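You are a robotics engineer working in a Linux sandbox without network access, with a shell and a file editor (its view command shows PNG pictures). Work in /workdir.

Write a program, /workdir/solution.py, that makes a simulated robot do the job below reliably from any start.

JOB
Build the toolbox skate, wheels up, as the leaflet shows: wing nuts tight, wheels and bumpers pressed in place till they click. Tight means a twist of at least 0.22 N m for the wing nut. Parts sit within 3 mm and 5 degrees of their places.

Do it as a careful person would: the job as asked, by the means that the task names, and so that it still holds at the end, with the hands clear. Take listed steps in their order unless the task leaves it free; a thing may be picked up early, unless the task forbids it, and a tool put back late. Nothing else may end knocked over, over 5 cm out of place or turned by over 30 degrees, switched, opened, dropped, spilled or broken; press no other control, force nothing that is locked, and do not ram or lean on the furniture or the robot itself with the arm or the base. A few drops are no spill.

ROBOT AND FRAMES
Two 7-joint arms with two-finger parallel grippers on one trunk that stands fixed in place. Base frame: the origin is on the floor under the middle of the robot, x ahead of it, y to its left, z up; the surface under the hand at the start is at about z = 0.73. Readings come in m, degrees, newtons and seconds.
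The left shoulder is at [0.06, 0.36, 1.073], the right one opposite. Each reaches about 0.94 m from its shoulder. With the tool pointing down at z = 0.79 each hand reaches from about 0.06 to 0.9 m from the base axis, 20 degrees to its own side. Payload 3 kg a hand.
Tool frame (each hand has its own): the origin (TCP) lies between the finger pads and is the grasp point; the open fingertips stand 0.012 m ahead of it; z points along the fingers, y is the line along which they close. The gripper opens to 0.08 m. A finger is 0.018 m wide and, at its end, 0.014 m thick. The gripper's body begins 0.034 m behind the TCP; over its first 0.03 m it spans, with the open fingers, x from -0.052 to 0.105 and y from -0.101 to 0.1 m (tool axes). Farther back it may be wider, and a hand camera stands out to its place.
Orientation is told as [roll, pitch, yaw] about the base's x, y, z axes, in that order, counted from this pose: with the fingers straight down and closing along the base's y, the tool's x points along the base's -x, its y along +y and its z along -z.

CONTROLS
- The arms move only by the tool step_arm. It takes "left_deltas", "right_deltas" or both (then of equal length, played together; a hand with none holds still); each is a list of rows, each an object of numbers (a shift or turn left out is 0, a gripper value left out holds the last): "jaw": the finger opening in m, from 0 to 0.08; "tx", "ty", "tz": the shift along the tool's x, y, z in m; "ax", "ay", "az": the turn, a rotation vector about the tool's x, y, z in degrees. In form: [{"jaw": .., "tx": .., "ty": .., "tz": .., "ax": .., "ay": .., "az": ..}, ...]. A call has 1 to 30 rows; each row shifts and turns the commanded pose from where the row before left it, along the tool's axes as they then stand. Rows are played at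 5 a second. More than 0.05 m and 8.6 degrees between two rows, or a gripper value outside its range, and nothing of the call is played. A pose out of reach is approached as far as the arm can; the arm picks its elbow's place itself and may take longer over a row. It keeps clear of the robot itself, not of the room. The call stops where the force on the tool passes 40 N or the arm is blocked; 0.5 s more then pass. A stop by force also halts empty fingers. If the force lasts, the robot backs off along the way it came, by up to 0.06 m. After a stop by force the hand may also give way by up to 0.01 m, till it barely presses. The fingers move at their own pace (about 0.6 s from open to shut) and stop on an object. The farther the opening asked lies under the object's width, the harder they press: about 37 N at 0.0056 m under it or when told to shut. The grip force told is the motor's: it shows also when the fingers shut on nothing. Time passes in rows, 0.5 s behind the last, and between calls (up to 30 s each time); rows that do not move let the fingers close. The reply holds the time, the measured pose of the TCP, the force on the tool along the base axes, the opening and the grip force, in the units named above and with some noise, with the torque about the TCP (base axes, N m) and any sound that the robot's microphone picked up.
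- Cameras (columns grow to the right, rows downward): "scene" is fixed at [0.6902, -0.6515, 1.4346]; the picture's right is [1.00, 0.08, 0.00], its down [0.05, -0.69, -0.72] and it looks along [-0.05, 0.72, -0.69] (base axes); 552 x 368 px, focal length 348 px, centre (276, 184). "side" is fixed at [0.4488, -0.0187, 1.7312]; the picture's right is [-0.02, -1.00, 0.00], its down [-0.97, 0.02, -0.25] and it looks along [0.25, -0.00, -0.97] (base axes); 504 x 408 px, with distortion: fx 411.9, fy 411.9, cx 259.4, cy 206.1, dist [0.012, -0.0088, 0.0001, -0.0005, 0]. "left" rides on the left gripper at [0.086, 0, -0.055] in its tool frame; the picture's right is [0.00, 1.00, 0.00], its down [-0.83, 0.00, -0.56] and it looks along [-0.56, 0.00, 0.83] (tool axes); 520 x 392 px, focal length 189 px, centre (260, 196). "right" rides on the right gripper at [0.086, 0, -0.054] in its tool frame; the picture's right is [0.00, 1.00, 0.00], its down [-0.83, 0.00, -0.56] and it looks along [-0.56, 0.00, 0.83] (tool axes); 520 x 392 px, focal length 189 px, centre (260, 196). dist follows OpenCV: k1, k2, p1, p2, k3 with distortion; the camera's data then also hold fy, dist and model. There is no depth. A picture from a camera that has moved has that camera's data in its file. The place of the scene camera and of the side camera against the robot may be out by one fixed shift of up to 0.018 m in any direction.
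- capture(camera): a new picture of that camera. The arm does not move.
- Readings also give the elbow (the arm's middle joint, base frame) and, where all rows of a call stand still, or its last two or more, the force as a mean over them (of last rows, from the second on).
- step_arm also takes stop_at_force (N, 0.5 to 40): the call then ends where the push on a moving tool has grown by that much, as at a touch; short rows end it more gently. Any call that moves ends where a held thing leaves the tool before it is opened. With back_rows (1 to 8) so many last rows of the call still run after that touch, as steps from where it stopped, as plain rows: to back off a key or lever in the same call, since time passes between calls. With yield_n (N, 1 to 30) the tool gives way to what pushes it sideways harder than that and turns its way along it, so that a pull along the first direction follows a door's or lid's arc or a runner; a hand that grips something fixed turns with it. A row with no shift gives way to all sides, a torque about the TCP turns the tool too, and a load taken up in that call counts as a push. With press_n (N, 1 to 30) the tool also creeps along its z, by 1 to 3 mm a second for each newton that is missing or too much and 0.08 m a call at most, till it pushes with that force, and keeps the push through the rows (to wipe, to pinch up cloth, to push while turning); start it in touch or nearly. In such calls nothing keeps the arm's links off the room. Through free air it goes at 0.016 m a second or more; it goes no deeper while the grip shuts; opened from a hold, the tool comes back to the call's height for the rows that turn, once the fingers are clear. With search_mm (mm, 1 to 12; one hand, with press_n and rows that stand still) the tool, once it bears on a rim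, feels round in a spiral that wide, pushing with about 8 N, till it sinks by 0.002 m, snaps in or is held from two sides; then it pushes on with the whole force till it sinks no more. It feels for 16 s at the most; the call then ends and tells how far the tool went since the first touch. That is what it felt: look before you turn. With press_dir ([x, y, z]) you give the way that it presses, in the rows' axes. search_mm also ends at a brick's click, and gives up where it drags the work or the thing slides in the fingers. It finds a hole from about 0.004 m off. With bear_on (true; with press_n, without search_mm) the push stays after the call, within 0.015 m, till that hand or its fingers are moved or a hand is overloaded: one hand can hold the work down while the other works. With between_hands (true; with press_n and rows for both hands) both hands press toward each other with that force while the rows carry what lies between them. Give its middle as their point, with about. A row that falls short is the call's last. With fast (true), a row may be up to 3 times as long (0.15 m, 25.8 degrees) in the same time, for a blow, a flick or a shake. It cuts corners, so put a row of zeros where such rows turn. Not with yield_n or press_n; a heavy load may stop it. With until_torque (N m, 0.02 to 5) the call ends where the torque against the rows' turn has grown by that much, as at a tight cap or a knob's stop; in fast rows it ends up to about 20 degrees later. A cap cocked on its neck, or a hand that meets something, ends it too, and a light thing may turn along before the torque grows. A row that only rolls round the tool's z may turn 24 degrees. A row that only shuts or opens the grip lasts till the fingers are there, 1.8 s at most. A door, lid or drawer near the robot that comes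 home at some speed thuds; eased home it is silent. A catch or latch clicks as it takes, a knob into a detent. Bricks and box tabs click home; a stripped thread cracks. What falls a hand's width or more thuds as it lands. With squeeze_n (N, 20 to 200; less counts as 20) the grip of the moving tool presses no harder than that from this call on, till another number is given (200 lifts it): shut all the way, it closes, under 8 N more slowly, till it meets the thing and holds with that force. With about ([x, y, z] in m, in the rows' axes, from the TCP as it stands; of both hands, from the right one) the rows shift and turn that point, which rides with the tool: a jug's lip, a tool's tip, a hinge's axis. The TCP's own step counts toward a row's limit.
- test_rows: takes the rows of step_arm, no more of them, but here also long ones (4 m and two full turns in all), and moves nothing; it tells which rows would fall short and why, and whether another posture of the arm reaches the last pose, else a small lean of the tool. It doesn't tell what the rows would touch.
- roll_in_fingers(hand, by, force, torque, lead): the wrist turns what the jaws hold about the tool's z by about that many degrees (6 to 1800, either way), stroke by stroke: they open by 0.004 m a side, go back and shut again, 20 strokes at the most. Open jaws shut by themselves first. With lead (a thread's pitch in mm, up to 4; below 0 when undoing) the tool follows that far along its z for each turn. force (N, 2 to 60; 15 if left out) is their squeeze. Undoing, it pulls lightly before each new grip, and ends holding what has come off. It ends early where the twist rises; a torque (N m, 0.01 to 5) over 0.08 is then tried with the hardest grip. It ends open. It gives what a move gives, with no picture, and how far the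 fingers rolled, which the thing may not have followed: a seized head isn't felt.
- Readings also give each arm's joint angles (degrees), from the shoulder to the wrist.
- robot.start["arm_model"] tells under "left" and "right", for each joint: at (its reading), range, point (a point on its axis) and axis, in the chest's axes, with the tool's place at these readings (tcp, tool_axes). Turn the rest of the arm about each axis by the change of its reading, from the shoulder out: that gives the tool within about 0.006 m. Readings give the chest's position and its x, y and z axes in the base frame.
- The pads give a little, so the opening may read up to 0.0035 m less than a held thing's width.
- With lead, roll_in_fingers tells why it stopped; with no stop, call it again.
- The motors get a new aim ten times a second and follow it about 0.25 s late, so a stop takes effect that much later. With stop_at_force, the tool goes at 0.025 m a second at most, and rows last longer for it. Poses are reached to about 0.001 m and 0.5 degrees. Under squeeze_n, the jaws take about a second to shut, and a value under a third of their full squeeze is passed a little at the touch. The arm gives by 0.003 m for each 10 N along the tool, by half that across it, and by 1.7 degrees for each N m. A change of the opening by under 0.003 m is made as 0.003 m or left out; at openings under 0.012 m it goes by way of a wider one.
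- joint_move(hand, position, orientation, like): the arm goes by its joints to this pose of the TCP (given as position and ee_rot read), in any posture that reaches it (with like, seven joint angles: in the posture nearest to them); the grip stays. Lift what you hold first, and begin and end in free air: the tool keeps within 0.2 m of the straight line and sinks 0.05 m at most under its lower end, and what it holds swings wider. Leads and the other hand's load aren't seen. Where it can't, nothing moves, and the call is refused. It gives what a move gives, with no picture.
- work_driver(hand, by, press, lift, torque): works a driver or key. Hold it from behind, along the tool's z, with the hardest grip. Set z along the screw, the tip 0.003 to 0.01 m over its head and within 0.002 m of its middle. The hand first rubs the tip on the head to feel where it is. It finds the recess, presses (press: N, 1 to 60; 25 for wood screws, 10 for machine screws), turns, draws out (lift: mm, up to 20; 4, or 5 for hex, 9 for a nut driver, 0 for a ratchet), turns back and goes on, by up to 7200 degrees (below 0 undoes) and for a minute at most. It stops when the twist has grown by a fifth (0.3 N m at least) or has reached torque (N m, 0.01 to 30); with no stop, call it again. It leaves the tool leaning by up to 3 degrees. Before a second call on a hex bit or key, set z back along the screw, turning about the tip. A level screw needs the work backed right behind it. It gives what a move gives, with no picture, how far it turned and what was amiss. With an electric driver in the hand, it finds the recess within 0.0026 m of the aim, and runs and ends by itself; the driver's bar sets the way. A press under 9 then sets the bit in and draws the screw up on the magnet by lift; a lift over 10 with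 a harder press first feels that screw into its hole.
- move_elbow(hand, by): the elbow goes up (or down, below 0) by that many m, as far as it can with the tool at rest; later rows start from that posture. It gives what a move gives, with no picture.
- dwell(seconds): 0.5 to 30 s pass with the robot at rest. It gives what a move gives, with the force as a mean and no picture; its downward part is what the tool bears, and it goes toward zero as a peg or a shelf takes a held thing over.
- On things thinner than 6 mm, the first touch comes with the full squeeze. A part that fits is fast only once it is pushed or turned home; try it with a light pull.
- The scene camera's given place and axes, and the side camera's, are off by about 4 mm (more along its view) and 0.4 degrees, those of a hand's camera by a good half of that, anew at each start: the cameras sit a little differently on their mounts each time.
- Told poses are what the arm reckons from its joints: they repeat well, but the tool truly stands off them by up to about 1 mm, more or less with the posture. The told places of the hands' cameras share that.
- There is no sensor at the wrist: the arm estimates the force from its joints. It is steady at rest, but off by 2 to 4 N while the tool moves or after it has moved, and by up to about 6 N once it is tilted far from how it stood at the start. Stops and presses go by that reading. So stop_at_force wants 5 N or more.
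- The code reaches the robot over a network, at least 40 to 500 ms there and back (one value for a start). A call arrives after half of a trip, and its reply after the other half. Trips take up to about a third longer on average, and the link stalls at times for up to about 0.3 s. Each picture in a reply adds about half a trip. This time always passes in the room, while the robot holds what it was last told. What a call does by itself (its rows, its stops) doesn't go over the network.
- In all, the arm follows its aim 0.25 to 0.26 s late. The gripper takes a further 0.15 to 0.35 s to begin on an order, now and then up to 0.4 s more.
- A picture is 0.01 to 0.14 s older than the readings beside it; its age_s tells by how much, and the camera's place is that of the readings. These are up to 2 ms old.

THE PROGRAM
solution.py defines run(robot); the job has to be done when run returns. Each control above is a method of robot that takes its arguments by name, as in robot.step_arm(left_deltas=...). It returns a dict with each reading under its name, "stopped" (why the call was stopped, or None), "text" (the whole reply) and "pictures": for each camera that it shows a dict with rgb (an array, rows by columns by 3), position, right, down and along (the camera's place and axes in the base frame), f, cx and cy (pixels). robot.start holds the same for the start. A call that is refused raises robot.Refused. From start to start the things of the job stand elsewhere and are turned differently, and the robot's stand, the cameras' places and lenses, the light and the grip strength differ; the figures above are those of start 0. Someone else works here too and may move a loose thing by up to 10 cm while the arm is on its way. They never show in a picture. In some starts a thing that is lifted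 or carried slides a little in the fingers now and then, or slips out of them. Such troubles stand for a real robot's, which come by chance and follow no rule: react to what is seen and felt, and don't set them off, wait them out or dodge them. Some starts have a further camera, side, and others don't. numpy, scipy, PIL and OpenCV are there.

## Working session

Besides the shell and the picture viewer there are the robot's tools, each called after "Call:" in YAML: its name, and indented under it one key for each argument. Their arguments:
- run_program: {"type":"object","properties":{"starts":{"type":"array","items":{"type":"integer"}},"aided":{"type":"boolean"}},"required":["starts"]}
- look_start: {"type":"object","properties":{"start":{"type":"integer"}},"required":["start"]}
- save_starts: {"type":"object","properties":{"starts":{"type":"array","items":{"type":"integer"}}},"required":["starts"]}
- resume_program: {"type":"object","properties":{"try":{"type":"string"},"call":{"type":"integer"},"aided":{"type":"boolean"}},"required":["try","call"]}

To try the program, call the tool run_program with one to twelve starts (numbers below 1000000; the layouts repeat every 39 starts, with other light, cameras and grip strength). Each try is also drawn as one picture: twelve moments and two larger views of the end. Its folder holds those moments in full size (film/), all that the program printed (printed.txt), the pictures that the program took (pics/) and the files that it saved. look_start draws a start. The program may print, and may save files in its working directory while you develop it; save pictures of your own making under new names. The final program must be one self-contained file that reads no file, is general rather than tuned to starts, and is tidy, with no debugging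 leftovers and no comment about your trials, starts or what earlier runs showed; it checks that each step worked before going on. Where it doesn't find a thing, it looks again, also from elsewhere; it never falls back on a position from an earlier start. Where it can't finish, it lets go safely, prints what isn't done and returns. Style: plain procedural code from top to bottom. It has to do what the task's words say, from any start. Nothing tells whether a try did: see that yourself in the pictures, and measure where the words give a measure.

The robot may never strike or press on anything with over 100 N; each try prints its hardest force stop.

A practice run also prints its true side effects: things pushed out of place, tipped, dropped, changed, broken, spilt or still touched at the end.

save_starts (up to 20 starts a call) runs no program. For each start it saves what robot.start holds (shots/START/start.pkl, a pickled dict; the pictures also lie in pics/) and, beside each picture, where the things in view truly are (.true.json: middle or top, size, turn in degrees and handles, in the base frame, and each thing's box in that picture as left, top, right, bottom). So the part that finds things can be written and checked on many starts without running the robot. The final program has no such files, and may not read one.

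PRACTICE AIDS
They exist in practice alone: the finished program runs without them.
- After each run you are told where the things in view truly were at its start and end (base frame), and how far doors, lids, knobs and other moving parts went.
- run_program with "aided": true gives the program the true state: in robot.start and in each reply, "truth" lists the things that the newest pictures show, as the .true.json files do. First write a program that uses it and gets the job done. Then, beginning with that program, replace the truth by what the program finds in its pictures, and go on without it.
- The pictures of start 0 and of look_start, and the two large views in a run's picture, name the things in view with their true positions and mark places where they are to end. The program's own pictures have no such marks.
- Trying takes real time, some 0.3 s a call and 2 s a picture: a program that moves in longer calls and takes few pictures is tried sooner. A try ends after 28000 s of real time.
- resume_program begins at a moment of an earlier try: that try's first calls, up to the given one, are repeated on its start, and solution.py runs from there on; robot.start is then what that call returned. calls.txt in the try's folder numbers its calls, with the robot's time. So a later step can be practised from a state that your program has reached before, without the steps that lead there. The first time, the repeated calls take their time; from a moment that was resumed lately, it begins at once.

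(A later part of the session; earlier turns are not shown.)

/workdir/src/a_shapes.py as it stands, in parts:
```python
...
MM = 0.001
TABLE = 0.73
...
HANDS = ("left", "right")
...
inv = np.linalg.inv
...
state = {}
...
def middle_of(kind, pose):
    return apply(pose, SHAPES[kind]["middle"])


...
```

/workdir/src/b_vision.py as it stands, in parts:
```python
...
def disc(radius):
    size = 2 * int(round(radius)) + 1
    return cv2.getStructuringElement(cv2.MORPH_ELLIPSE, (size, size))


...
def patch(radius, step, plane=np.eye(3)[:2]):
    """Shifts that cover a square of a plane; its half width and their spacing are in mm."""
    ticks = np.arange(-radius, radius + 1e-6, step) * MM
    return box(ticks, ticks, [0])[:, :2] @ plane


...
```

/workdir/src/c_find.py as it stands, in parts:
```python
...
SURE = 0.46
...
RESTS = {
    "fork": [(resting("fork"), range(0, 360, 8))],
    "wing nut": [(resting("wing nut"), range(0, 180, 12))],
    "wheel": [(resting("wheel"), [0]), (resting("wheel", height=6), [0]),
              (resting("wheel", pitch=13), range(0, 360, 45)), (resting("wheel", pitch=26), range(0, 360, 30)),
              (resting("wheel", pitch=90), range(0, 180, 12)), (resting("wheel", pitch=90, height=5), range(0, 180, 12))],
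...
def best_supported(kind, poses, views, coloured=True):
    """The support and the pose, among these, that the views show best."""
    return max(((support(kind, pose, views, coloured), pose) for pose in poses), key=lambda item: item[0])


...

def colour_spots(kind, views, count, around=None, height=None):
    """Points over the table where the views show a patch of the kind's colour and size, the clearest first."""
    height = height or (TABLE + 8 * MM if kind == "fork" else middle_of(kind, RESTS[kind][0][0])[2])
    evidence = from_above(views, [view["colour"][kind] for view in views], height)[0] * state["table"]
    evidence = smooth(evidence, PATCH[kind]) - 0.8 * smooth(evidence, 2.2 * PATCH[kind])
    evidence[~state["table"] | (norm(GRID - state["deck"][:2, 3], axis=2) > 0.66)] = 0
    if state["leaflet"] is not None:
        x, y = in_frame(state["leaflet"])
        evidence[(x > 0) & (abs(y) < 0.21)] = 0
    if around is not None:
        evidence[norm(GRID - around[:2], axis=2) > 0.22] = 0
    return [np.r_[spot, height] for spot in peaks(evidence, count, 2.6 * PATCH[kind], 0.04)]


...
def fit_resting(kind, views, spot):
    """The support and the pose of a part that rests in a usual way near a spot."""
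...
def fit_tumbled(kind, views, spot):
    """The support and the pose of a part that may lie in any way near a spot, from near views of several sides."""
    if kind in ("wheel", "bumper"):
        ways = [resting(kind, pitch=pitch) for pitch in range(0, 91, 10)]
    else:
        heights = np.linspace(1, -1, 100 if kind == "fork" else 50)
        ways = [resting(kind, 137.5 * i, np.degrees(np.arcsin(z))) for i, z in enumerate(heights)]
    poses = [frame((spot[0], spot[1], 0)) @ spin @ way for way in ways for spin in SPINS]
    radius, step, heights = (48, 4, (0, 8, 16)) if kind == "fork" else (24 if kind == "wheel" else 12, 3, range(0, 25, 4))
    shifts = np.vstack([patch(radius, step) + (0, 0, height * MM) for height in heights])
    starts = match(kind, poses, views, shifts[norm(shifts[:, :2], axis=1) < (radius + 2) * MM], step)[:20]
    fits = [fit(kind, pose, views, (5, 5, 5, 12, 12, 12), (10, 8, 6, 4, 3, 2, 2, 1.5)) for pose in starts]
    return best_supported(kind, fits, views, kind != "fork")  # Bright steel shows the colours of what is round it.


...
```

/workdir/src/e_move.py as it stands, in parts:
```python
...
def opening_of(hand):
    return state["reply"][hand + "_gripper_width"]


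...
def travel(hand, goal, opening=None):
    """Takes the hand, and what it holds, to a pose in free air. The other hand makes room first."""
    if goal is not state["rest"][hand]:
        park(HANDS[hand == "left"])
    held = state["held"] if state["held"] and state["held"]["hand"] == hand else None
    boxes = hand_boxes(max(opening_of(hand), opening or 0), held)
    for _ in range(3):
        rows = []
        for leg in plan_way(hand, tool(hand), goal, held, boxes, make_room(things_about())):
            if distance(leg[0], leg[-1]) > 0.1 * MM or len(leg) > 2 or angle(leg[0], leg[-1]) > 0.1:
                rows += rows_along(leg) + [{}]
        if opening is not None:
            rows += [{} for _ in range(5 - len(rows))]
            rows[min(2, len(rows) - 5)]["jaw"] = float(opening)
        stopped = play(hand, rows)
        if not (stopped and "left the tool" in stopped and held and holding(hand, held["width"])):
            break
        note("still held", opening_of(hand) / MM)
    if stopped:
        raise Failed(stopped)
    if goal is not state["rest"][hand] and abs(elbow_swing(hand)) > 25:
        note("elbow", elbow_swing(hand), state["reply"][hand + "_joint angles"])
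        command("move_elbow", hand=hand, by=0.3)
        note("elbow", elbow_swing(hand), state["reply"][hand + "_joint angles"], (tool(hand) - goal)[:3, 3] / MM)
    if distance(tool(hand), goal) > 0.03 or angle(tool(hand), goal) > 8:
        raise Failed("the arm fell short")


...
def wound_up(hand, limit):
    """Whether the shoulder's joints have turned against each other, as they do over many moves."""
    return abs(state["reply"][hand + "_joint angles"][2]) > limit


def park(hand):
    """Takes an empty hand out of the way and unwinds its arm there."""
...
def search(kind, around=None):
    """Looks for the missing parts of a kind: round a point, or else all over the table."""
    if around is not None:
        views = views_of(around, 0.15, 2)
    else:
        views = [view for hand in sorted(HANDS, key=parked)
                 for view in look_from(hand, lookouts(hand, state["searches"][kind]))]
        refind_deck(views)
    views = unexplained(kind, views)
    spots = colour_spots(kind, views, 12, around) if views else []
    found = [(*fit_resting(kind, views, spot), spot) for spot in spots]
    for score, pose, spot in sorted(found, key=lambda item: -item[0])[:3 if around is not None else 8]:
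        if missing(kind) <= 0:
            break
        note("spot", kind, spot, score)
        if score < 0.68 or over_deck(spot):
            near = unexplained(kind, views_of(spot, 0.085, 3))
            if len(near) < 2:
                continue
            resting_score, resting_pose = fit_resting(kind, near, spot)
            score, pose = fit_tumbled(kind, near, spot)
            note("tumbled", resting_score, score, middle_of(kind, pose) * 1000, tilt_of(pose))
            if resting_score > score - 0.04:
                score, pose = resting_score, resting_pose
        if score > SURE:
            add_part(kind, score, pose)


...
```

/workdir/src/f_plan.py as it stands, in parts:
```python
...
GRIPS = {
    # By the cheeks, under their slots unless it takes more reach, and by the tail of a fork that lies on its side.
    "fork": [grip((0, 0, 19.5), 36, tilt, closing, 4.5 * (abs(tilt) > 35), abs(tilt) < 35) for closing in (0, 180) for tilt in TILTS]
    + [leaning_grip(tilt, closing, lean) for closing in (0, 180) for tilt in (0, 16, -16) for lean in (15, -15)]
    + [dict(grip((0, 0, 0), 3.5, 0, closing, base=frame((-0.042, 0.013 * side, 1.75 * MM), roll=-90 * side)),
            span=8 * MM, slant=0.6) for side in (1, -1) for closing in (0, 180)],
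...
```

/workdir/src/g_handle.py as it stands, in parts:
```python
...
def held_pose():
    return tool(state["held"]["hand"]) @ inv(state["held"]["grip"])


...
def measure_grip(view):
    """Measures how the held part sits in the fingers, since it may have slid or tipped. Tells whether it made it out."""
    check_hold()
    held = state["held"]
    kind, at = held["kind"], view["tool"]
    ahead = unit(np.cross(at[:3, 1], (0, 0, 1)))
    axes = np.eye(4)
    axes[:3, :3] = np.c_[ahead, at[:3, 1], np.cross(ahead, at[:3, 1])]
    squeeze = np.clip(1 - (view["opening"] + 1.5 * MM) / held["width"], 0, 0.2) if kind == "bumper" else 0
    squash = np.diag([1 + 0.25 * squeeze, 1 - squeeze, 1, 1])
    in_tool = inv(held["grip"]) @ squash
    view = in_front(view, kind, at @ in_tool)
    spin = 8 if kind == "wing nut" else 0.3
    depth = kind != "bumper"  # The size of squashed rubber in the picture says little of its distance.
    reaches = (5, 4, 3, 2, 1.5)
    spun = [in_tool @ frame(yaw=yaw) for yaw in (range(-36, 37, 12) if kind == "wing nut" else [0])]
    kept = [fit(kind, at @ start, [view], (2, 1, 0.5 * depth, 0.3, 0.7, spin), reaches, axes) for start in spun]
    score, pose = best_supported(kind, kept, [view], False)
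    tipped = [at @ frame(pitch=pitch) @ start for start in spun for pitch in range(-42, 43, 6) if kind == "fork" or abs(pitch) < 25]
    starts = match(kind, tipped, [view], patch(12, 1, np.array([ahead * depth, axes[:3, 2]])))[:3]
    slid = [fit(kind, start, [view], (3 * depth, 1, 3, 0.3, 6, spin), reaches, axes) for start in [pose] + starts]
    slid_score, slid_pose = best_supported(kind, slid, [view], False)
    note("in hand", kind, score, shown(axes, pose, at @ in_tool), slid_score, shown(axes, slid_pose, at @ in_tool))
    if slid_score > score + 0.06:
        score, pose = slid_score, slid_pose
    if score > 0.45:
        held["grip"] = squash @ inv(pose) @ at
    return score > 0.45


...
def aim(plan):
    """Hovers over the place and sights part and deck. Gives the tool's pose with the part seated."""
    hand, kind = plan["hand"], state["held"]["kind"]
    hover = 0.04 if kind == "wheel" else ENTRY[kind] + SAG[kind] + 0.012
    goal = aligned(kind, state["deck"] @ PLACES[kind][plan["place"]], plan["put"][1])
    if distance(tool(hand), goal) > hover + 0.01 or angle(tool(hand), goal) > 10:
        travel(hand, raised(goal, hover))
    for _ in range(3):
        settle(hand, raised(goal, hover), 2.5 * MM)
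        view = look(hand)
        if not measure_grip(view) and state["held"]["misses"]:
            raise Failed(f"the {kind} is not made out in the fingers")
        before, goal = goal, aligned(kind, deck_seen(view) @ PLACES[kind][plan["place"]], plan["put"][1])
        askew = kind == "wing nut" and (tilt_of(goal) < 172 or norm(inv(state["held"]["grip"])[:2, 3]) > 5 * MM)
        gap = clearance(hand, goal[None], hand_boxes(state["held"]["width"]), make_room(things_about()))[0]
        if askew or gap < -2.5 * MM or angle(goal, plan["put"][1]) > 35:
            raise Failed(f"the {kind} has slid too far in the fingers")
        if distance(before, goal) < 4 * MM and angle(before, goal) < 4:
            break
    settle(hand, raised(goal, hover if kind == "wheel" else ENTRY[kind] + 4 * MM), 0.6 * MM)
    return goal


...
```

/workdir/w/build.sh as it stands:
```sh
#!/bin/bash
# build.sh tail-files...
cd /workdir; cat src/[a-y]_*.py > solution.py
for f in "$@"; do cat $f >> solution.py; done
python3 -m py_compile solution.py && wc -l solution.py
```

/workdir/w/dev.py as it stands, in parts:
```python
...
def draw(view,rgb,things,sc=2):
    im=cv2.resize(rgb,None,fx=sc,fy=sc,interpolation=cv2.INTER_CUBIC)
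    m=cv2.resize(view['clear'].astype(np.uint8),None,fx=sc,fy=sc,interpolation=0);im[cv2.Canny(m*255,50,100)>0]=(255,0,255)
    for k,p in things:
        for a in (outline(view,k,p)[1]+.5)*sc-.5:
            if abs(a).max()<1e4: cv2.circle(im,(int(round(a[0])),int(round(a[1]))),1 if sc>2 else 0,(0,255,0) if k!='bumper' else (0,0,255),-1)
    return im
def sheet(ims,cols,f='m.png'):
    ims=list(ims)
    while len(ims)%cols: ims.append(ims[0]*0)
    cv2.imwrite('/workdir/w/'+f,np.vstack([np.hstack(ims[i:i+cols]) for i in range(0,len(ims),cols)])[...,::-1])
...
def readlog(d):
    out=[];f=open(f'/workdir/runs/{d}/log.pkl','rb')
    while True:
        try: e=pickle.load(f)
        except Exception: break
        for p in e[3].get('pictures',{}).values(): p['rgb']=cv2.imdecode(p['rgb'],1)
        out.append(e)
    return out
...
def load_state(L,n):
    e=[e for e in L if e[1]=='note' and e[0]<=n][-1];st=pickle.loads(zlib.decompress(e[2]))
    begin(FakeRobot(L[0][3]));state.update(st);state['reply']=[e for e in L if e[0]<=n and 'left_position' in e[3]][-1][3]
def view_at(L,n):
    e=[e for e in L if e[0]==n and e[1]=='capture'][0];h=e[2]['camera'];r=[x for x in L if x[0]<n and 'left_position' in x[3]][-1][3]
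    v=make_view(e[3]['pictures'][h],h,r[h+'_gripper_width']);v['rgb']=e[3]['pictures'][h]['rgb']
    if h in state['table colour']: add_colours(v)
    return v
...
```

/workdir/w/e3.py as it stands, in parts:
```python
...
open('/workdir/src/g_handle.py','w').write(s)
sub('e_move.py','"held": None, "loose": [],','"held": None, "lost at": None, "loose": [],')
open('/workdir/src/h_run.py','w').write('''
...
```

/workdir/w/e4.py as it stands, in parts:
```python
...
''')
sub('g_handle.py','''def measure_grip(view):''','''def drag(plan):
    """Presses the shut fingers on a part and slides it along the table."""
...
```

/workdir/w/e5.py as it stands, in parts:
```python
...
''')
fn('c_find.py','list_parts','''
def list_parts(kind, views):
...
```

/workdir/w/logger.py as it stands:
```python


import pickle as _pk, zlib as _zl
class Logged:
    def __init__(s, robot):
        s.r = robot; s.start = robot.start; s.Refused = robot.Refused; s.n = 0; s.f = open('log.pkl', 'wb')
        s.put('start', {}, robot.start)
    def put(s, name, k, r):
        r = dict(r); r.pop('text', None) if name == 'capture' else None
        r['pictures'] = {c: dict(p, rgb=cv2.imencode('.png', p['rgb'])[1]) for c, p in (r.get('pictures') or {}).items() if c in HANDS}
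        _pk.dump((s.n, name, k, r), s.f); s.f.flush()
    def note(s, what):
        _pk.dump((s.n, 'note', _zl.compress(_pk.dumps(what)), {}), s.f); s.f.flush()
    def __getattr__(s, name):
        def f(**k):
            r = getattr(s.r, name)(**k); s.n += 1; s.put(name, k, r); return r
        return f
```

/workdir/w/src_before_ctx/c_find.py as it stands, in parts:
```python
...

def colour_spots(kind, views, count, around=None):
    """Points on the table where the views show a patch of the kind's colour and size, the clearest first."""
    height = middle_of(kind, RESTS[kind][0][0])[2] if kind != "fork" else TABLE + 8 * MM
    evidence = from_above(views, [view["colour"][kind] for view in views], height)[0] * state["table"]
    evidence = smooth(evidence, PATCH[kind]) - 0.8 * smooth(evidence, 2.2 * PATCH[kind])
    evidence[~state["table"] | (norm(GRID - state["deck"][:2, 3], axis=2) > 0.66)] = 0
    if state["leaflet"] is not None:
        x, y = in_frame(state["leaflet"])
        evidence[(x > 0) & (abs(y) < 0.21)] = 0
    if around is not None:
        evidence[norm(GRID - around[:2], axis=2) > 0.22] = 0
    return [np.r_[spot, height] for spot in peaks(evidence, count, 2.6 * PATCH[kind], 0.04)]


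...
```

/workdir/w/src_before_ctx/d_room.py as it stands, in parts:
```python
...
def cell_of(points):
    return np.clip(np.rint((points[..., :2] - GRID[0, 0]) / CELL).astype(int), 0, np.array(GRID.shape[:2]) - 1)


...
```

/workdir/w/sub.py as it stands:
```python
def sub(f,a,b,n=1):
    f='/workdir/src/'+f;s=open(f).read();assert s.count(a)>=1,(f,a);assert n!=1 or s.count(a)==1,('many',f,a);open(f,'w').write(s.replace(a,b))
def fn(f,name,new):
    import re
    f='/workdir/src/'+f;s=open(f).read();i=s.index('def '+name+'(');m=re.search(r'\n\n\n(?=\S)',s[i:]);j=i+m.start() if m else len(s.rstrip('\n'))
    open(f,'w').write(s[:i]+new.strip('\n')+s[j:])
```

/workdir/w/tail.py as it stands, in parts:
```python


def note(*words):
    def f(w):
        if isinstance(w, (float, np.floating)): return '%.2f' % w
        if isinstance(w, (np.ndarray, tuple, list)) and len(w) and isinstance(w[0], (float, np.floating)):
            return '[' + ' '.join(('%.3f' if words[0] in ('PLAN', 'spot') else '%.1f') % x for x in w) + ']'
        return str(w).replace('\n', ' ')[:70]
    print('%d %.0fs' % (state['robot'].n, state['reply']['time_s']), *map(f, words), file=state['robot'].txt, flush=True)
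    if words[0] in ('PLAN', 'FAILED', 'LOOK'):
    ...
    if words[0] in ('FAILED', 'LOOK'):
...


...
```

```bash
cd /workdir/src; PYTHONPATH=/workdir/w python3 - <<'E'
from sub import *
sub('c_find.py','''def colour_spots(kind, views, count, around=None, height=None):
    """Points over the table where the views show a patch of the kind's colour and size, the clearest first."""
    height = height or (TABLE + 8 * MM if kind == "fork" else middle_of(kind, RESTS[kind][0][0])[2])
''','''def colour_spots(kind, views, count, around=None):
    """Points on the table where the views show a patch of the kind's colour and size, the clearest first."""
    height = TABLE + 8 * MM if kind == "fork" else middle_of(kind, RESTS[kind][0][0])[2]
''')
sub('c_find.py','''    return best_supported(kind, fits, views, kind != "fork")  # Bright steel shows the colours of what is round it.
''','''    if kind != "fork":
        return best_supported(kind, fits, views)
    score, pose = best_supported(kind, fits, views, False)  # Steel mirrors the room, so its edges alone have to tell.
    return score - 0.12, pose
''')
sub('e_move.py','''    found = [(*fit_resting(kind, views, spot), spot) for spot in spots]
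    for score, pose, spot in sorted(found, key=lambda item: -item[0])[:3 if around is not None else 8]:
''','''    unlikely = cv2.dilate((state["clutter"] | ~state["table"]).astype(np.uint8), disc(6))
    found = [(*fit_resting(kind, views, spot), spot) for spot in sorted(spots, key=lambda at: unlikely[tuple(cell_of(at))])]
    for score, pose, spot in sorted(found, key=lambda item: -max(item[0], SURE))[:3 if around is not None else 8]:
''')
sub('e_move.py','''    if goal is not state["rest"][hand]:
        park(HANDS[hand == "left"])
    held = state["held"] if state["held"] and state["held"]["hand"] == hand else None
''','''    held = state["held"] if state["held"] and state["held"]["hand"] == hand else None
    if goal is not state["rest"][hand]:
        park(HANDS[hand == "left"])
        if wound_up(hand, 70) and not held:
            park(hand)
''')
sub('g_handle.py','''patch(12, 1, np.array([ahead * depth, axes[:3, 2]])))[:3]''','''patch(24 if kind == "fork" else 12, 1, np.array([ahead * depth, axes[:3, 2]])))[:3]''')
E
cd ../w; cat > t47.py <<'E'
exec(open('dev.py').read())
L=readlog('041_start170');load_state(L,70)
state['held']=dict(hand='right',kind='fork',width=.036,grip=GRIPS['fork'][0]['held'])
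def note(*a): print(*a)
ims=[]
for n in (75,84):
    state['reply']=[e for e in L if e[0]<=n and 'left_position' in e[3]][-1][3];state['held']['grip']=GRIPS['fork'][0]['held']
    v=view_at(L,n);measure_grip(v);p=v['tool']@inv(state['held']['grip']);ims.append(draw(v,v['rgb'],[('fork',p)],1))
sheet(ims,2)
E
python t47.py; python lg.py 041_start170 72 76 | cut -c1-200
```

```text
in hand fork 0.14887482185635728 [-0.0733  0.2568 -0.0053  0.0195  0.0699 -0.0246] 0.33700371546338037 [-17.4532  -0.1695  -4.4198   0.0058  12.3729  -0.0092]
in hand fork 0.25225607050520726 [-1.1638  0.719  -0.0698  0.0244  0.0353 -0.0269] 0.8720475834721874 [-21.4191   0.4127  -7.046    0.1473   8.7412  -0.4153]
72 211.5 step r 12  {'stop_at_force': 10} [0.45   0.071  0.7499] [-0. -0. -6.] F [1. 2. 2.] T [-0.22 -0.07 -0.07] w 0.048 0.1 J   
73 213.3 step r 1 [0.0]  [0.4498 0.0711 0.7499] [-0. -0. -6.] F [0. 2. 1.] T [-0.27 -0.13 -0.08] w 0.036 38.6 J   
74 217.2 step r 16   [0.6043 0.103  0.7963] [ 0.  0. 90.] F [ 1.  1. -4.] T [-0.18  0.09  0.01] w 0.0363 38.1 J   
75 capture right None
76 218.8 step r 2   [0.6025 0.1049 0.7764] [ 0.  0. 90.] F [-3.  3.  5.] T [-0.08 -0.08 -0.18] w 0.0362 38.9 J   
```

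View /workdir/w/m.png

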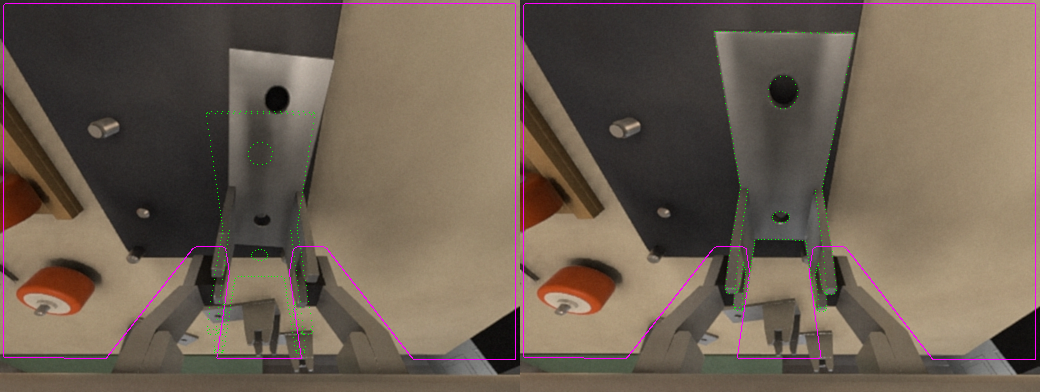

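```bash
cd /workdir/runs; grep -h "in hand" 0[1-4]*/notes.txt | python3 -c "
import sys,re,collections
d=collections.defaultdict(list)
for l in sys.stdin:
    m=re.search(r'in hand (.*?) ([\d.]+) \[(.*?)\] ([\d.]+) \[(.*?)\]',l)
    if m: d[m[1]].append(max(float(m[2]),float(m[4])))
for k,v in d.items(): print(k,len(v),sorted(v)[:22])
"; cd /workdir/src; PYTHONPATH=/workdir/w python3 - <<'E'
from sub import *
sub('g_handle.py','''        if not measure_grip(view) and state["held"]["misses"]:''','''        if not measure_grip(view) and (kind == "fork" or state["held"]["misses"]):''')
E
cd ../w; cat > x6.py <<'E'


MAXBAD = 40
_play = play
RNG = []
def play(hand, rows, **options):
    held = state["held"]
    if not RNG and state["deck"] is not None: RNG.append(np.random.default_rng(int(1e5 * abs(state["deck"][0, 3]))))
    import inspect
    if held and held["hand"] == hand and not options and len(rows) > 7 and inspect.stack()[1].function == "travel" and RNG[0].random() < 0.33 and DROPS[0] < 9:
        DROPS[0] += 1
        k = int(RNG[0].integers(2, len(rows) - 1))
        rows = [dict(r) for r in rows[:k + 4]]; rows[k]["jaw"] = float(opening_of(hand) + 0.014)
        _play(hand, rows + [{}])
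        note("TIPPED", held["kind"], k, held_pose()[:3, 3] * 1000)
        return "practice drop"
    return _play(hand, rows, **options)
DROPS = [0]
E
./build.sh w/logger.py w/tail.py w/x6.py
```

```text
fork 270 [0.23, 0.24, 0.27, 0.33, 0.35, 0.36, 0.39, 0.4, 0.67, 0.71, 0.71, 0.73, 0.73, 0.76, 0.77, 0.78, 0.78, 0.79, 0.8, 0.8, 0.8, 0.81]
wing nut 450 [0.27, 0.37, 0.39, 0.39, 0.39, 0.4, 0.41, 0.41, 0.42, 0.42, 0.43, 0.44, 0.44, 0.45, 0.46, 0.46, 0.48, 0.49, 0.52, 0.53, 0.6, 0.63]
wheel 409 [0.59, 0.65, 0.71, 0.71, 0.72, 0.72, 0.72, 0.74, 0.74, 0.75, 0.76, 0.76, 0.76, 0.77, 0.77, 0.78, 0.78, 0.79, 0.79, 0.79, 0.8, 0.8]
bumper 204 [0.43, 0.54, 0.55, 0.56, 0.56, 0.58, 0.58, 0.59, 0.61, 0.62, 0.63, 0.64, 0.65, 0.65, 0.65, 0.66, 0.66, 0.66, 0.67, 0.67, 0.67, 0.67]
2095 solution.py
```

Call:
run_program:
  starts: [176,177,179,181,183,185,187,190]

```text
start 176: the program ran to its end; ended at 947 s after 330 calls; force stops 0; side effects: none; picture: runs/042_start176/film.png
truly, at the start (base frame, m): wheel fork middle [0.486, 0.338, 0.751], turned 2.0 degrees; wheel fork middle [0.755, 0.373, 0.751], turned -133.0 degrees; wheel fork middle [0.754, 0.464, 0.751], turned 74.0 degrees; wheel fork middle [0.597, 0.475, 0.751], turned -97.0 degrees; wing nut middle [0.61, -0.195, 0.739], turned -22.0 degrees; wing nut middle [0.666, -0.217, 0.739], turned -131.0 degrees; wing nut middle [0.69, -0.138, 0.739], turned -131.0 degrees; wing nut middle [0.498, -0.109, 0.739], turned -16.0 degrees; skate wheel middle [0.567, 0.36, 0.75], turned -73.0 degrees; skate wheel middle [0.458, 0.112, 0.75], turned 15.0 degrees; skate wheel middle [0.81, 0.005, 0.749], turned -8.0 degrees; skate wheel middle [0.436, -0.019, 0.75], turned -104.0 degrees; corner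 bumper middle [0.81, -0.156, 0.737], turned -167.0 degrees; corner bumper middle [0.501, -0.175, 0.737], turned 17.0 degrees; corner bumper middle [0.68, -0.3, 0.737], turned 4.0 degrees; corner bumper middle [0.88, -0.248, 0.737], turned -91.0 degrees
truly, at the end (base frame, m): wheel fork middle [0.563, 0.177, 0.769], turned -2.0 degrees; wheel fork middle [0.636, 0.004, 0.759], turned 180.0 degrees; wheel fork middle [0.754, 0.464, 0.751], turned 74.0 degrees; wheel fork middle [0.555, 0.003, 0.759], turned 180.0 degrees; wing nut middle [0.61, -0.195, 0.739], turned -22.0 degrees; wing nut middle [0.666, -0.217, 0.739], turned -131.0 degrees; wing nut middle [0.69, -0.138, 0.739], turned -131.0 degrees; wing nut middle [0.498, -0.109, 0.739], turned -16.0 degrees; skate wheel middle [0.567, 0.36, 0.75], turned -73.0 degrees; skate wheel middle [0.458, 0.112, 0.75], turned 15.0 degrees; skate wheel middle [0.81, 0.005, 0.749], turned -8.0 degrees; skate wheel middle [0.436, -0.019, 0.75], turned -104.0 degrees; corner bumper middle [0.81, -0.156, 0.737], turned -167.0 degrees; corner bumper middle [0.501, -0.175, 0.737], turned 17.0 degrees; corner bumper middle [0.68, -0.3, 0.737], turned 4.0 degrees; corner bumper middle [0.88, -0.248, 0.737], turned -91.0 degrees
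Trying again: practice drop.
Trying again: practice drop.
Trying again: practice drop.
Not done: 2 of the 4 forks are not mounted.
Not done: 4 of the 4 wing nuts are not mounted.
Not done: 4 of the 4 wheels are not mounted.
Not done: 4 of the 4 bumpers are not mounted.
{'fork': 2, 'wing nut': 0, 'wheel': 0, 'bumper': 0} failures 10

start 177: the program ran to its end; ended at 2137 s after 837 calls; force stops 29, the hardest at 51 N; side effects: none; picture: runs/042_start177/film.png
truly, at the start (base frame, m): wheel fork middle [0.67, 0.089, 0.751], turned -96.0 degrees; wheel fork middle [0.648, 0.193, 0.751], turned 19.0 degrees; wheel fork middle [0.441, 0.058, 0.751], turned -55.0 degrees; wheel fork middle [0.89, 0.217, 0.751], turned 89.0 degrees; wing nut middle [0.436, -0.384, 0.739], turned 141.0 degrees; wing nut middle [0.513, -0.559, 0.739], turned -83.0 degrees; wing nut middle [0.379, -0.359, 0.739], turned 3.0 degrees; wing nut middle [0.515, -0.415, 0.739], turned 145.0 degrees; skate wheel middle [0.741, -0.125, 0.756], turned -145.0 degrees; skate wheel middle [0.428, -0.135, 0.75], turned 161.0 degrees; skate wheel middle [0.592, -0.437, 0.75], turned -42.0 degrees; skate wheel middle [0.701, -0.377, 0.75], turned -93.0 degrees; corner bumper middle [0.431, -0.237, 0.737], turned -96.0 degrees; corner bumper middle [0.715, -0.524, 0.737], turned -141.0 degrees; corner bumper middle [0.61, -0.533, 0.737], turned 22.0 degrees; corner bumper middle [0.767, -0.309, 0.737], turned 3.0 degrees
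truly, at the end (base frame, m): wheel fork middle [0.567, -0.125, 0.759], turned 6.0 degrees; wheel fork middle [0.587, -0.298, 0.759], turned -173.0 degrees; wheel fork middle [0.669, -0.289, 0.759], turned -173.0 degrees; wheel fork middle [0.648, -0.116, 0.759], turned 7.0 degrees; wing nut middle [0.483, -0.071, 0.738], turned -147.0 degrees; wing nut middle [0.665, -0.257, 0.751], turned 115.0 degrees; wing nut middle [0.706, -0.115, 0.738], turned 88.0 degrees; wing nut middle [0.652, -0.148, 0.759], turned -50.0 degrees; skate wheel middle [0.745, -0.125, 0.756], turned -164.0 degrees; skate wheel middle [0.428, -0.135, 0.75], turned 161.0 degrees; skate wheel middle [0.592, -0.437, 0.75], turned -42.0 degrees; skate wheel middle [0.716, -0.391, 0.749], turned -60.0 degrees; corner bumper middle [0.431, -0.237, 0.737], turned -96.0 degrees; corner bumper middle [0.715, -0.524, 0.737], turned -141.0 degrees; corner bumper middle [0.61, -0.533, 0.737], turned 22.0 degrees; corner bumper middle [0.767, -0.309, 0.737], turned 3.0 degrees
Trying again: practice drop.
Trying again: practice drop.
Trying again: practice drop.
Trying again: practice drop.
Trying again: the wing nut has slid too far in the fingers.
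Trying again: practice drop.
Trying again: practice drop.
Trying again: practice drop.
Trying again: practice drop.
Trying again: the wing nut is not where it was seen.
Trying again: practice drop.
Trying again: the arm was stopped.
Trying again: the arm was stopped.
Trying again: the arm was stopped.
Trying again: the arm was stopped.
Trying again: the arm was stopped.
Trying again: the arm was stopped.
Trying again: the arm was stopped.
Trying again: the arm was stopped.
Trying again: the arm was stopped.
Trying again: the arm was stopped.
Trying again: the arm was stopped.
Trying again: the arm was stopped.
Trying again: the arm was stopped.
Trying again: the arm was stopped.
Trying again: the arm was stopped.
Trying again: the arm was stopped.
Trying again: the arm was stopped.
Trying again: the arm was stopped.
Trying again: the arm was stopped.
Trying again: the arm was stopped.
Trying again: the arm was stopped.
Trying again: the arm was stopped.
Trying again: the arm was stopped.
Trying again: the arm was stopped.
Trying again: the arm was stopped.
Trying again: the arm was stopped.
Trying again: the arm was stopped.
Trying again: the arm was stopped.
Trying again: the arm was stopped.
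too many failures
{'fork': 4, 'wing nut': 1, 'wheel': 0, 'bumper': 0} failures 41

start 179: the program ran to its end; ended at 1034 s after 366 calls; force stops 0; side effects: none; picture: runs/042_start179/film.png
truly, at the start (base frame, m): wheel fork middle [0.75, 0.369, 0.751], turned -86.0 degrees; wheel fork middle [0.679, 0.521, 0.751], turned -96.0 degrees; wheel fork middle [0.917, 0.44, 0.751], turned -129.0 degrees; wheel fork middle [0.793, 0.525, 0.751], turned 100.0 degrees; wing nut middle [0.74, -0.241, 0.739], turned 29.0 degrees; wing nut middle [0.501, -0.171, 0.739], turned 2.0 degrees; wing nut middle [0.656, -0.065, 0.739], turned 178.0 degrees; wing nut middle [0.857, -0.257, 0.739], turned 119.0 degrees; skate wheel middle [0.553, 0.236, 0.75], turned 120.0 degrees; skate wheel middle [0.807, 0.195, 0.749], turned 176.0 degrees; skate wheel middle [0.846, 0.31, 0.75], turned 40.0 degrees; skate wheel middle [0.84, -0.048, 0.75], turned 92.0 degrees; corner bumper middle [0.576, 0.038, 0.737], turned -106.0 degrees; corner bumper middle [0.531, -0.058, 0.737], turned 99.0 degrees; corner bumper middle [0.673, -0.204, 0.737], turned -60.0 degrees; corner bumper middle [0.9, -0.196, 0.737], turned -78.0 degrees
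truly, at the end (base frame, m): wheel fork middle [0.654, 0.227, 0.759], turned 0.0 degrees; wheel fork middle [0.737, 0.053, 0.759], turned 180.0 degrees; wheel fork middle [0.61, 0.061, 0.757], turned 178.0 degrees; wheel fork middle [0.736, 0.228, 0.759], turned 0.0 degrees; wing nut middle [0.74, -0.241, 0.739], turned 29.0 degrees; wing nut middle [0.501, -0.171, 0.739], turned 2.0 degrees; wing nut middle [0.656, -0.065, 0.739], turned 178.0 degrees; wing nut middle [0.857, -0.257, 0.739], turned 119.0 degrees; skate wheel middle [0.574, 0.196, 0.749], turned 180.0 degrees; skate wheel middle [0.807, 0.195, 0.749], turned 176.0 degrees; skate wheel middle [0.846, 0.31, 0.75], turned 40.0 degrees; skate wheel middle [0.84, -0.048, 0.75], turned 92.0 degrees; corner bumper middle [0.522, 0.043, 0.737], turned 81.0 degrees; corner bumper middle [0.531, -0.058, 0.737], turned 99.0 degrees; corner bumper middle [0.673, -0.204, 0.737], turned -60.0 degrees; corner bumper middle [0.9, -0.196, 0.737], turned -78.0 degrees
Trying again: practice drop.
Trying again: practice drop.
Trying again: the fingers met something over the fork.
Trying again: practice drop.
Trying again: stopped in row 16 (right hand): the held thing left the tool; the commanded pose is now the measured one.
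Trying again: the bumper is not where it was seen.
Trying again: practice drop.
Not done: 1 of the 4 forks are not mounted.
Not done: 4 of the 4 wing nuts are not mounted.
Not done: 4 of the 4 wheels are not mounted.
Not done: 4 of the 4 bumpers are not mounted.
{'fork': 3, 'wing nut': 0, 'wheel': 0, 'bumper': 0} failures 14

start 181: the program ran to its end; ended at 1433 s after 492 calls; force stops 0; side effects: none; picture: runs/042_start181/film.png
truly, at the start (base frame, m): wheel fork middle [0.694, 0.31, 0.751], turned -170.0 degrees; wheel fork middle [0.592, 0.287, 0.751], turned 96.0 degrees; wheel fork middle [0.743, 0.108, 0.751], turned 87.0 degrees; wheel fork middle [0.718, 0.202, 0.751], turned 69.0 degrees; wing nut middle [0.499, -0.295, 0.739], turned -115.0 degrees; wing nut middle [0.447, -0.191, 0.739], turned 7.0 degrees; wing nut middle [0.661, -0.273, 0.739], turned 173.0 degrees; wing nut middle [0.378, -0.406, 0.739], turned -141.0 degrees; skate wheel middle [0.892, 0.253, 0.75], turned -142.0 degrees; skate wheel middle [0.748, -0.399, 0.75], turned -76.0 degrees; skate wheel middle [0.512, 0.194, 0.75], turned -6.0 degrees; skate wheel middle [0.559, -0.384, 0.75], turned -113.0 degrees; corner bumper middle [0.781, -0.304, 0.737], turned -5.0 degrees; corner bumper middle [0.851, -0.412, 0.737], turned -171.0 degrees; corner bumper middle [0.66, -0.432, 0.737], turned -93.0 degrees; corner bumper middle [0.416, -0.257, 0.737], turned -81.0 degrees
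truly, at the end (base frame, m): wheel fork middle [0.553, 0.028, 0.759], turned 0.0 degrees; wheel fork middle [0.553, -0.146, 0.759], turned 179.0 degrees; wheel fork middle [0.634, -0.146, 0.759], turned 180.0 degrees; wheel fork middle [0.635, 0.028, 0.759], turned 0.0 degrees; wing nut middle [0.635, -0.114, 0.751], turned -42.0 degrees; wing nut middle [0.553, -0.113, 0.751], turned 146.0 degrees; wing nut middle [0.554, -0.003, 0.751], turned -58.0 degrees; wing nut middle [0.549, -0.044, 0.745], turned 18.0 degrees; skate wheel middle [0.892, 0.253, 0.75], turned -142.0 degrees; skate wheel middle [0.748, -0.399, 0.75], turned -76.0 degrees; skate wheel middle [0.512, 0.194, 0.75], turned -6.0 degrees; skate wheel middle [0.559, -0.384, 0.75], turned -113.0 degrees; corner bumper middle [0.781, -0.304, 0.737], turned -5.0 degrees; corner bumper middle [0.851, -0.412, 0.737], turned -171.0 degrees; corner bumper middle [0.66, -0.432, 0.737], turned -93.0 degrees; corner bumper middle [0.416, -0.257, 0.737], turned -81.0 degrees
Trying again: practice drop.
Trying again: practice drop.
Trying again: practice drop.
Trying again: practice drop.
Not done: 1 of the 4 wing nuts are not mounted.
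Not done: 4 of the 4 wheels are not mounted.
Not done: 4 of the 4 bumpers are not mounted.
{'fork': 4, 'wing nut': 3, 'wheel': 0, 'bumper': 0} failures 11

start 183: the program ran to its end; ended at 1771 s after 599 calls; force stops 0; side effects: none; picture: runs/042_start183/film.png
truly, at the start (base frame, m): wheel fork middle [0.461, 0.066, 0.751], turned -92.0 degrees; wheel fork middle [0.507, 0.213, 0.751], turned 45.0 degrees; wheel fork middle [0.725, 0.181, 0.751], turned 13.0 degrees; wheel fork middle [0.599, 0.289, 0.751], turned 172.0 degrees; wing nut middle [0.75, -0.299, 0.739], turned 172.0 degrees; wing nut middle [0.461, -0.42, 0.739], turned -72.0 degrees; wing nut middle [0.405, -0.237, 0.739], turned 29.0 degrees; wing nut middle [0.499, -0.265, 0.739], turned 165.0 degrees; skate wheel middle [0.865, 0.314, 0.75], turned 124.0 degrees; skate wheel middle [0.65, -0.323, 0.75], turned 29.0 degrees; skate wheel middle [0.496, -0.192, 0.75], turned 57.0 degrees; skate wheel middle [0.802, 0.086, 0.749], turned 91.0 degrees; corner bumper middle [0.791, -0.376, 0.737], turned -42.0 degrees; corner bumper middle [0.927, -0.357, 0.737], turned 20.0 degrees; corner bumper middle [0.619, -0.393, 0.737], turned 111.0 degrees; corner bumper middle [0.882, -0.433, 0.737], turned -145.0 degrees
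truly, at the end (base frame, m): wheel fork middle [0.687, -0.147, 0.759], turned 179.0 degrees; wheel fork middle [0.604, 0.027, 0.759], turned -1.0 degrees; wheel fork middle [0.686, 0.028, 0.759], turned 0.0 degrees; wheel fork middle [0.604, -0.147, 0.759], turned -180.0 degrees; wing nut middle [0.686, -0.115, 0.751], turned 146.0 degrees; wing nut middle [0.686, -0.005, 0.751], turned -5.0 degrees; wing nut middle [0.604, -0.115, 0.751], turned 130.0 degrees; wing nut middle [0.604, -0.005, 0.751], turned -23.0 degrees; skate wheel middle [0.686, 0.054, 0.773], turned 0.0 degrees; skate wheel middle [0.686, -0.173, 0.773], turned 0.0 degrees; skate wheel middle [0.604, 0.053, 0.773], turned -180.0 degrees; skate wheel middle [0.604, -0.173, 0.773], turned 0.0 degrees; corner bumper middle [0.708, 0.098, 0.745], turned 91.0 degrees; corner bumper middle [0.582, 0.098, 0.745], turned -163.0 degrees; corner bumper middle [0.583, -0.218, 0.745], turned -23.0 degrees; corner bumper middle [0.709, -0.218, 0.745], turned -71.0 degrees
Trying again: the fork is not where it was seen.
Trying again: practice drop.
Trying again: practice drop.
Trying again: practice drop.
Trying again: practice drop.
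Trying again: practice drop.
Trying again: practice drop.
Trying again: practice drop.
Trying again: practice drop.
Trying again: practice drop.
Trying again: no free way.
{'fork': 4, 'wing nut': 4, 'wheel': 4, 'bumper': 4} failures 11

start 185: the program ran to its end; ended at 1458 s after 519 calls; force stops 0; side effects: none; picture: runs/042_start185/film.png
truly, at the start (base frame, m): wheel fork middle [0.529, 0.375, 0.751], turned 54.0 degrees; wheel fork middle [0.595, 0.483, 0.751], turned 106.0 degrees; wheel fork middle [0.423, 0.22, 0.751], turned -78.0 degrees; wheel fork middle [0.775, 0.402, 0.751], turned 76.0 degrees; wing nut middle [0.855, -0.287, 0.739], turned 105.0 degrees; wing nut middle [0.608, -0.123, 0.739], turned -67.0 degrees; wing nut middle [0.775, -0.104, 0.739], turned -115.0 degrees; wing nut middle [0.721, -0.264, 0.739], turned 12.0 degrees; skate wheel middle [0.662, 0.338, 0.75], turned 99.0 degrees; skate wheel middle [0.795, 0.284, 0.75], turned 114.0 degrees; skate wheel middle [0.796, -0.196, 0.75], turned -132.0 degrees; skate wheel middle [0.55, -0.163, 0.75], turned -142.0 degrees; corner bumper middle [0.509, -0.05, 0.737], turned -138.0 degrees; corner bumper middle [0.42, -0.118, 0.737], turned -110.0 degrees; corner bumper middle [0.649, -0.195, 0.737], turned -93.0 degrees; corner bumper middle [0.903, -0.255, 0.737], turned -171.0 degrees
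truly, at the end (base frame, m): wheel fork middle [0.687, 0.003, 0.759], turned -180.0 degrees; wheel fork middle [0.604, 0.177, 0.759], turned 0.0 degrees; wheel fork middle [0.605, 0.003, 0.759], turned -180.0 degrees; wheel fork middle [0.686, 0.177, 0.759], turned 0.0 degrees; wing nut middle [0.604, 0.145, 0.751], turned 147.0 degrees; wing nut middle [0.686, 0.035, 0.751], turned -46.0 degrees; wing nut middle [0.604, 0.035, 0.751], turned 139.0 degrees; skate wheel middle [0.604, 0.203, 0.773], turned 0.0 degrees; skate wheel middle [0.686, 0.203, 0.773], turned 0.0 degrees; skate wheel middle [0.687, -0.023, 0.773], turned 0.0 degrees; skate wheel middle [0.605, -0.023, 0.773], turned -180.0 degrees; corner bumper middle [0.582, 0.248, 0.745], turned 163.0 degrees; corner bumper middle [0.583, -0.068, 0.745], turned -77.0 degrees; corner bumper middle [0.708, 0.248, 0.745], turned -153.0 degrees; corner bumper middle [0.709, -0.068, 0.745], turned -77.0 degrees; ball bearing middle [0.685, 0.68, 0.739], turned 90.0 degrees
Trying again: practice drop.
Trying again: practice drop.
Trying again: practice drop.
Trying again: practice drop.
Trying again: practice drop.
Trying again: practice drop.
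{'fork': 4, 'wing nut': 4, 'wheel': 4, 'bumper': 4} failures 6

start 187: the program ran to its end; ended at 1470 s after 562 calls; force stops 0; side effects: none; picture: runs/042_start187/film.png
truly, at the start (base frame, m): wheel fork middle [0.736, 0.343, 0.751], turned 119.0 degrees; wheel fork middle [0.513, 0.332, 0.751], turned -61.0 degrees; wheel fork middle [0.45, 0.102, 0.751], turned 42.0 degrees; wheel fork middle [0.862, 0.37, 0.751], turned 89.0 degrees; wing nut middle [0.733, -0.181, 0.739], turned -102.0 degrees; wing nut middle [0.791, -0.362, 0.739], turned -95.0 degrees; wing nut middle [0.635, -0.344, 0.739], turned -167.0 degrees; wing nut middle [0.499, -0.187, 0.739], turned -52.0 degrees; skate wheel middle [0.829, 0.218, 0.76], turned -102.0 degrees; skate wheel middle [0.828, 0.3, 0.75], turned 178.0 degrees; skate wheel middle [0.835, -0.04, 0.75], turned -113.0 degrees; skate wheel middle [0.82, -0.11, 0.75], turned 25.0 degrees; corner bumper middle [0.831, -0.259, 0.737], turned -110.0 degrees; corner bumper middle [0.661, -0.252, 0.737], turned -14.0 degrees; corner bumper middle [0.522, -0.304, 0.737], turned -57.0 degrees; corner bumper middle [0.68, -0.18, 0.737], turned -69.0 degrees
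truly, at the end (base frame, m): wheel fork middle [0.686, -0.049, 0.759], turned 180.0 degrees; wheel fork middle [0.685, 0.125, 0.759], turned 0.0 degrees; wheel fork middle [0.604, -0.05, 0.759], turned 180.0 degrees; wheel fork middle [0.604, 0.124, 0.759], turned 0.0 degrees; wing nut middle [0.686, -0.017, 0.751], turned -23.0 degrees; wing nut middle [0.604, 0.093, 0.751], turned 130.0 degrees; wing nut middle [0.686, 0.093, 0.751], turned -80.0 degrees; wing nut middle [0.604, -0.017, 0.751], turned -34.0 degrees; skate wheel middle [0.685, 0.151, 0.773], turned 179.0 degrees; skate wheel middle [0.604, -0.076, 0.773], turned -180.0 degrees; skate wheel middle [0.686, -0.075, 0.773], turned -180.0 degrees; skate wheel middle [0.603, 0.15, 0.773], turned 0.0 degrees; corner bumper middle [0.582, 0.196, 0.745], turned -107.0 degrees; corner bumper middle [0.582, -0.12, 0.745], turned -141.0 degrees; corner bumper middle [0.708, 0.196, 0.745], turned 59.0 degrees; corner bumper middle [0.708, -0.12, 0.745], turned -90.0 degrees
Trying again: practice drop.
Trying again: practice drop.
Trying again: practice drop.
Trying again: practice drop.
Trying again: practice drop.
Trying again: practice drop.
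Trying again: practice drop.
Trying again: practice drop.
Trying again: the wheel is not where it was seen.
Trying again: the grip does not suit the wheel as it lies.
Trying again: practice drop.
Trying again: the bumper is not where it was seen.
{'fork': 4, 'wing nut': 4, 'wheel': 4, 'bumper': 4} failures 12

start 190: the program ran to its end; ended at 1448 s after 556 calls; force stops 0; side effects: none; picture: runs/042_start190/film.png
truly, at the start (base frame, m): wheel fork middle [0.518, 0.141, 0.751], turned 10.0 degrees; wheel fork middle [0.545, 0.352, 0.751], turned -78.0 degrees; wheel fork middle [0.883, 0.274, 0.751], turned 175.0 degrees; wheel fork middle [0.716, 0.348, 0.751], turned 70.0 degrees; wing nut middle [0.537, -0.414, 0.739], turned -78.0 degrees; wing nut middle [0.68, -0.425, 0.739], turned -34.0 degrees; wing nut middle [0.914, -0.337, 0.739], turned -45.0 degrees; wing nut middle [0.49, -0.341, 0.739], turned 18.0 degrees; skate wheel middle [0.672, 0.212, 0.75], turned 75.0 degrees; skate wheel middle [0.75, 0.131, 0.749], turned -174.0 degrees; skate wheel middle [0.76, -0.082, 0.749], turned -174.0 degrees; skate wheel middle [0.803, -0.249, 0.75], turned -115.0 degrees; corner bumper middle [0.751, -0.347, 0.737], turned -114.0 degrees; corner bumper middle [0.614, -0.307, 0.737], turned 17.0 degrees; corner bumper middle [0.416, -0.191, 0.737], turned -75.0 degrees; corner bumper middle [0.452, -0.103, 0.737], turned 57.0 degrees
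truly, at the end (base frame, m): wheel fork middle [0.602, 0.074, 0.759], turned 0.0 degrees; wheel fork middle [0.603, -0.1, 0.759], turned -180.0 degrees; wheel fork middle [0.684, 0.074, 0.759], turned 0.0 degrees; wheel fork middle [0.685, -0.1, 0.759], turned -179.0 degrees; wing nut middle [0.602, 0.042, 0.751], turned -64.0 degrees; wing nut middle [0.685, -0.068, 0.751], turned -51.0 degrees; wing nut middle [0.684, 0.042, 0.751], turned -34.0 degrees; wing nut middle [0.603, -0.068, 0.751], turned 119.0 degrees; skate wheel middle [0.685, -0.126, 0.773], turned 1.0 degrees; skate wheel middle [0.684, 0.1, 0.773], turned 0.0 degrees; skate wheel middle [0.602, 0.1, 0.773], turned 0.0 degrees; skate wheel middle [0.603, -0.126, 0.773], turned 0.0 degrees; corner bumper middle [0.58, 0.144, 0.745], turned -53.0 degrees; corner bumper middle [0.707, -0.171, 0.745], turned -58.0 degrees; corner bumper middle [0.581, -0.172, 0.745], turned -179.0 degrees; corner bumper middle [0.706, 0.145, 0.745], turned -168.0 degrees
Trying again: practice drop.
Trying again: practice drop.
Trying again: practice drop.
Trying again: practice drop.
Trying again: the wing nut is not where it was seen.
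Trying again: practice drop.
Trying again: practice drop.
Trying again: practice drop.
Trying again: practice drop.
Trying again: practice drop.
{'fork': 4, 'wing nut': 4, 'wheel': 4, 'bumper': 4} failures 10
```

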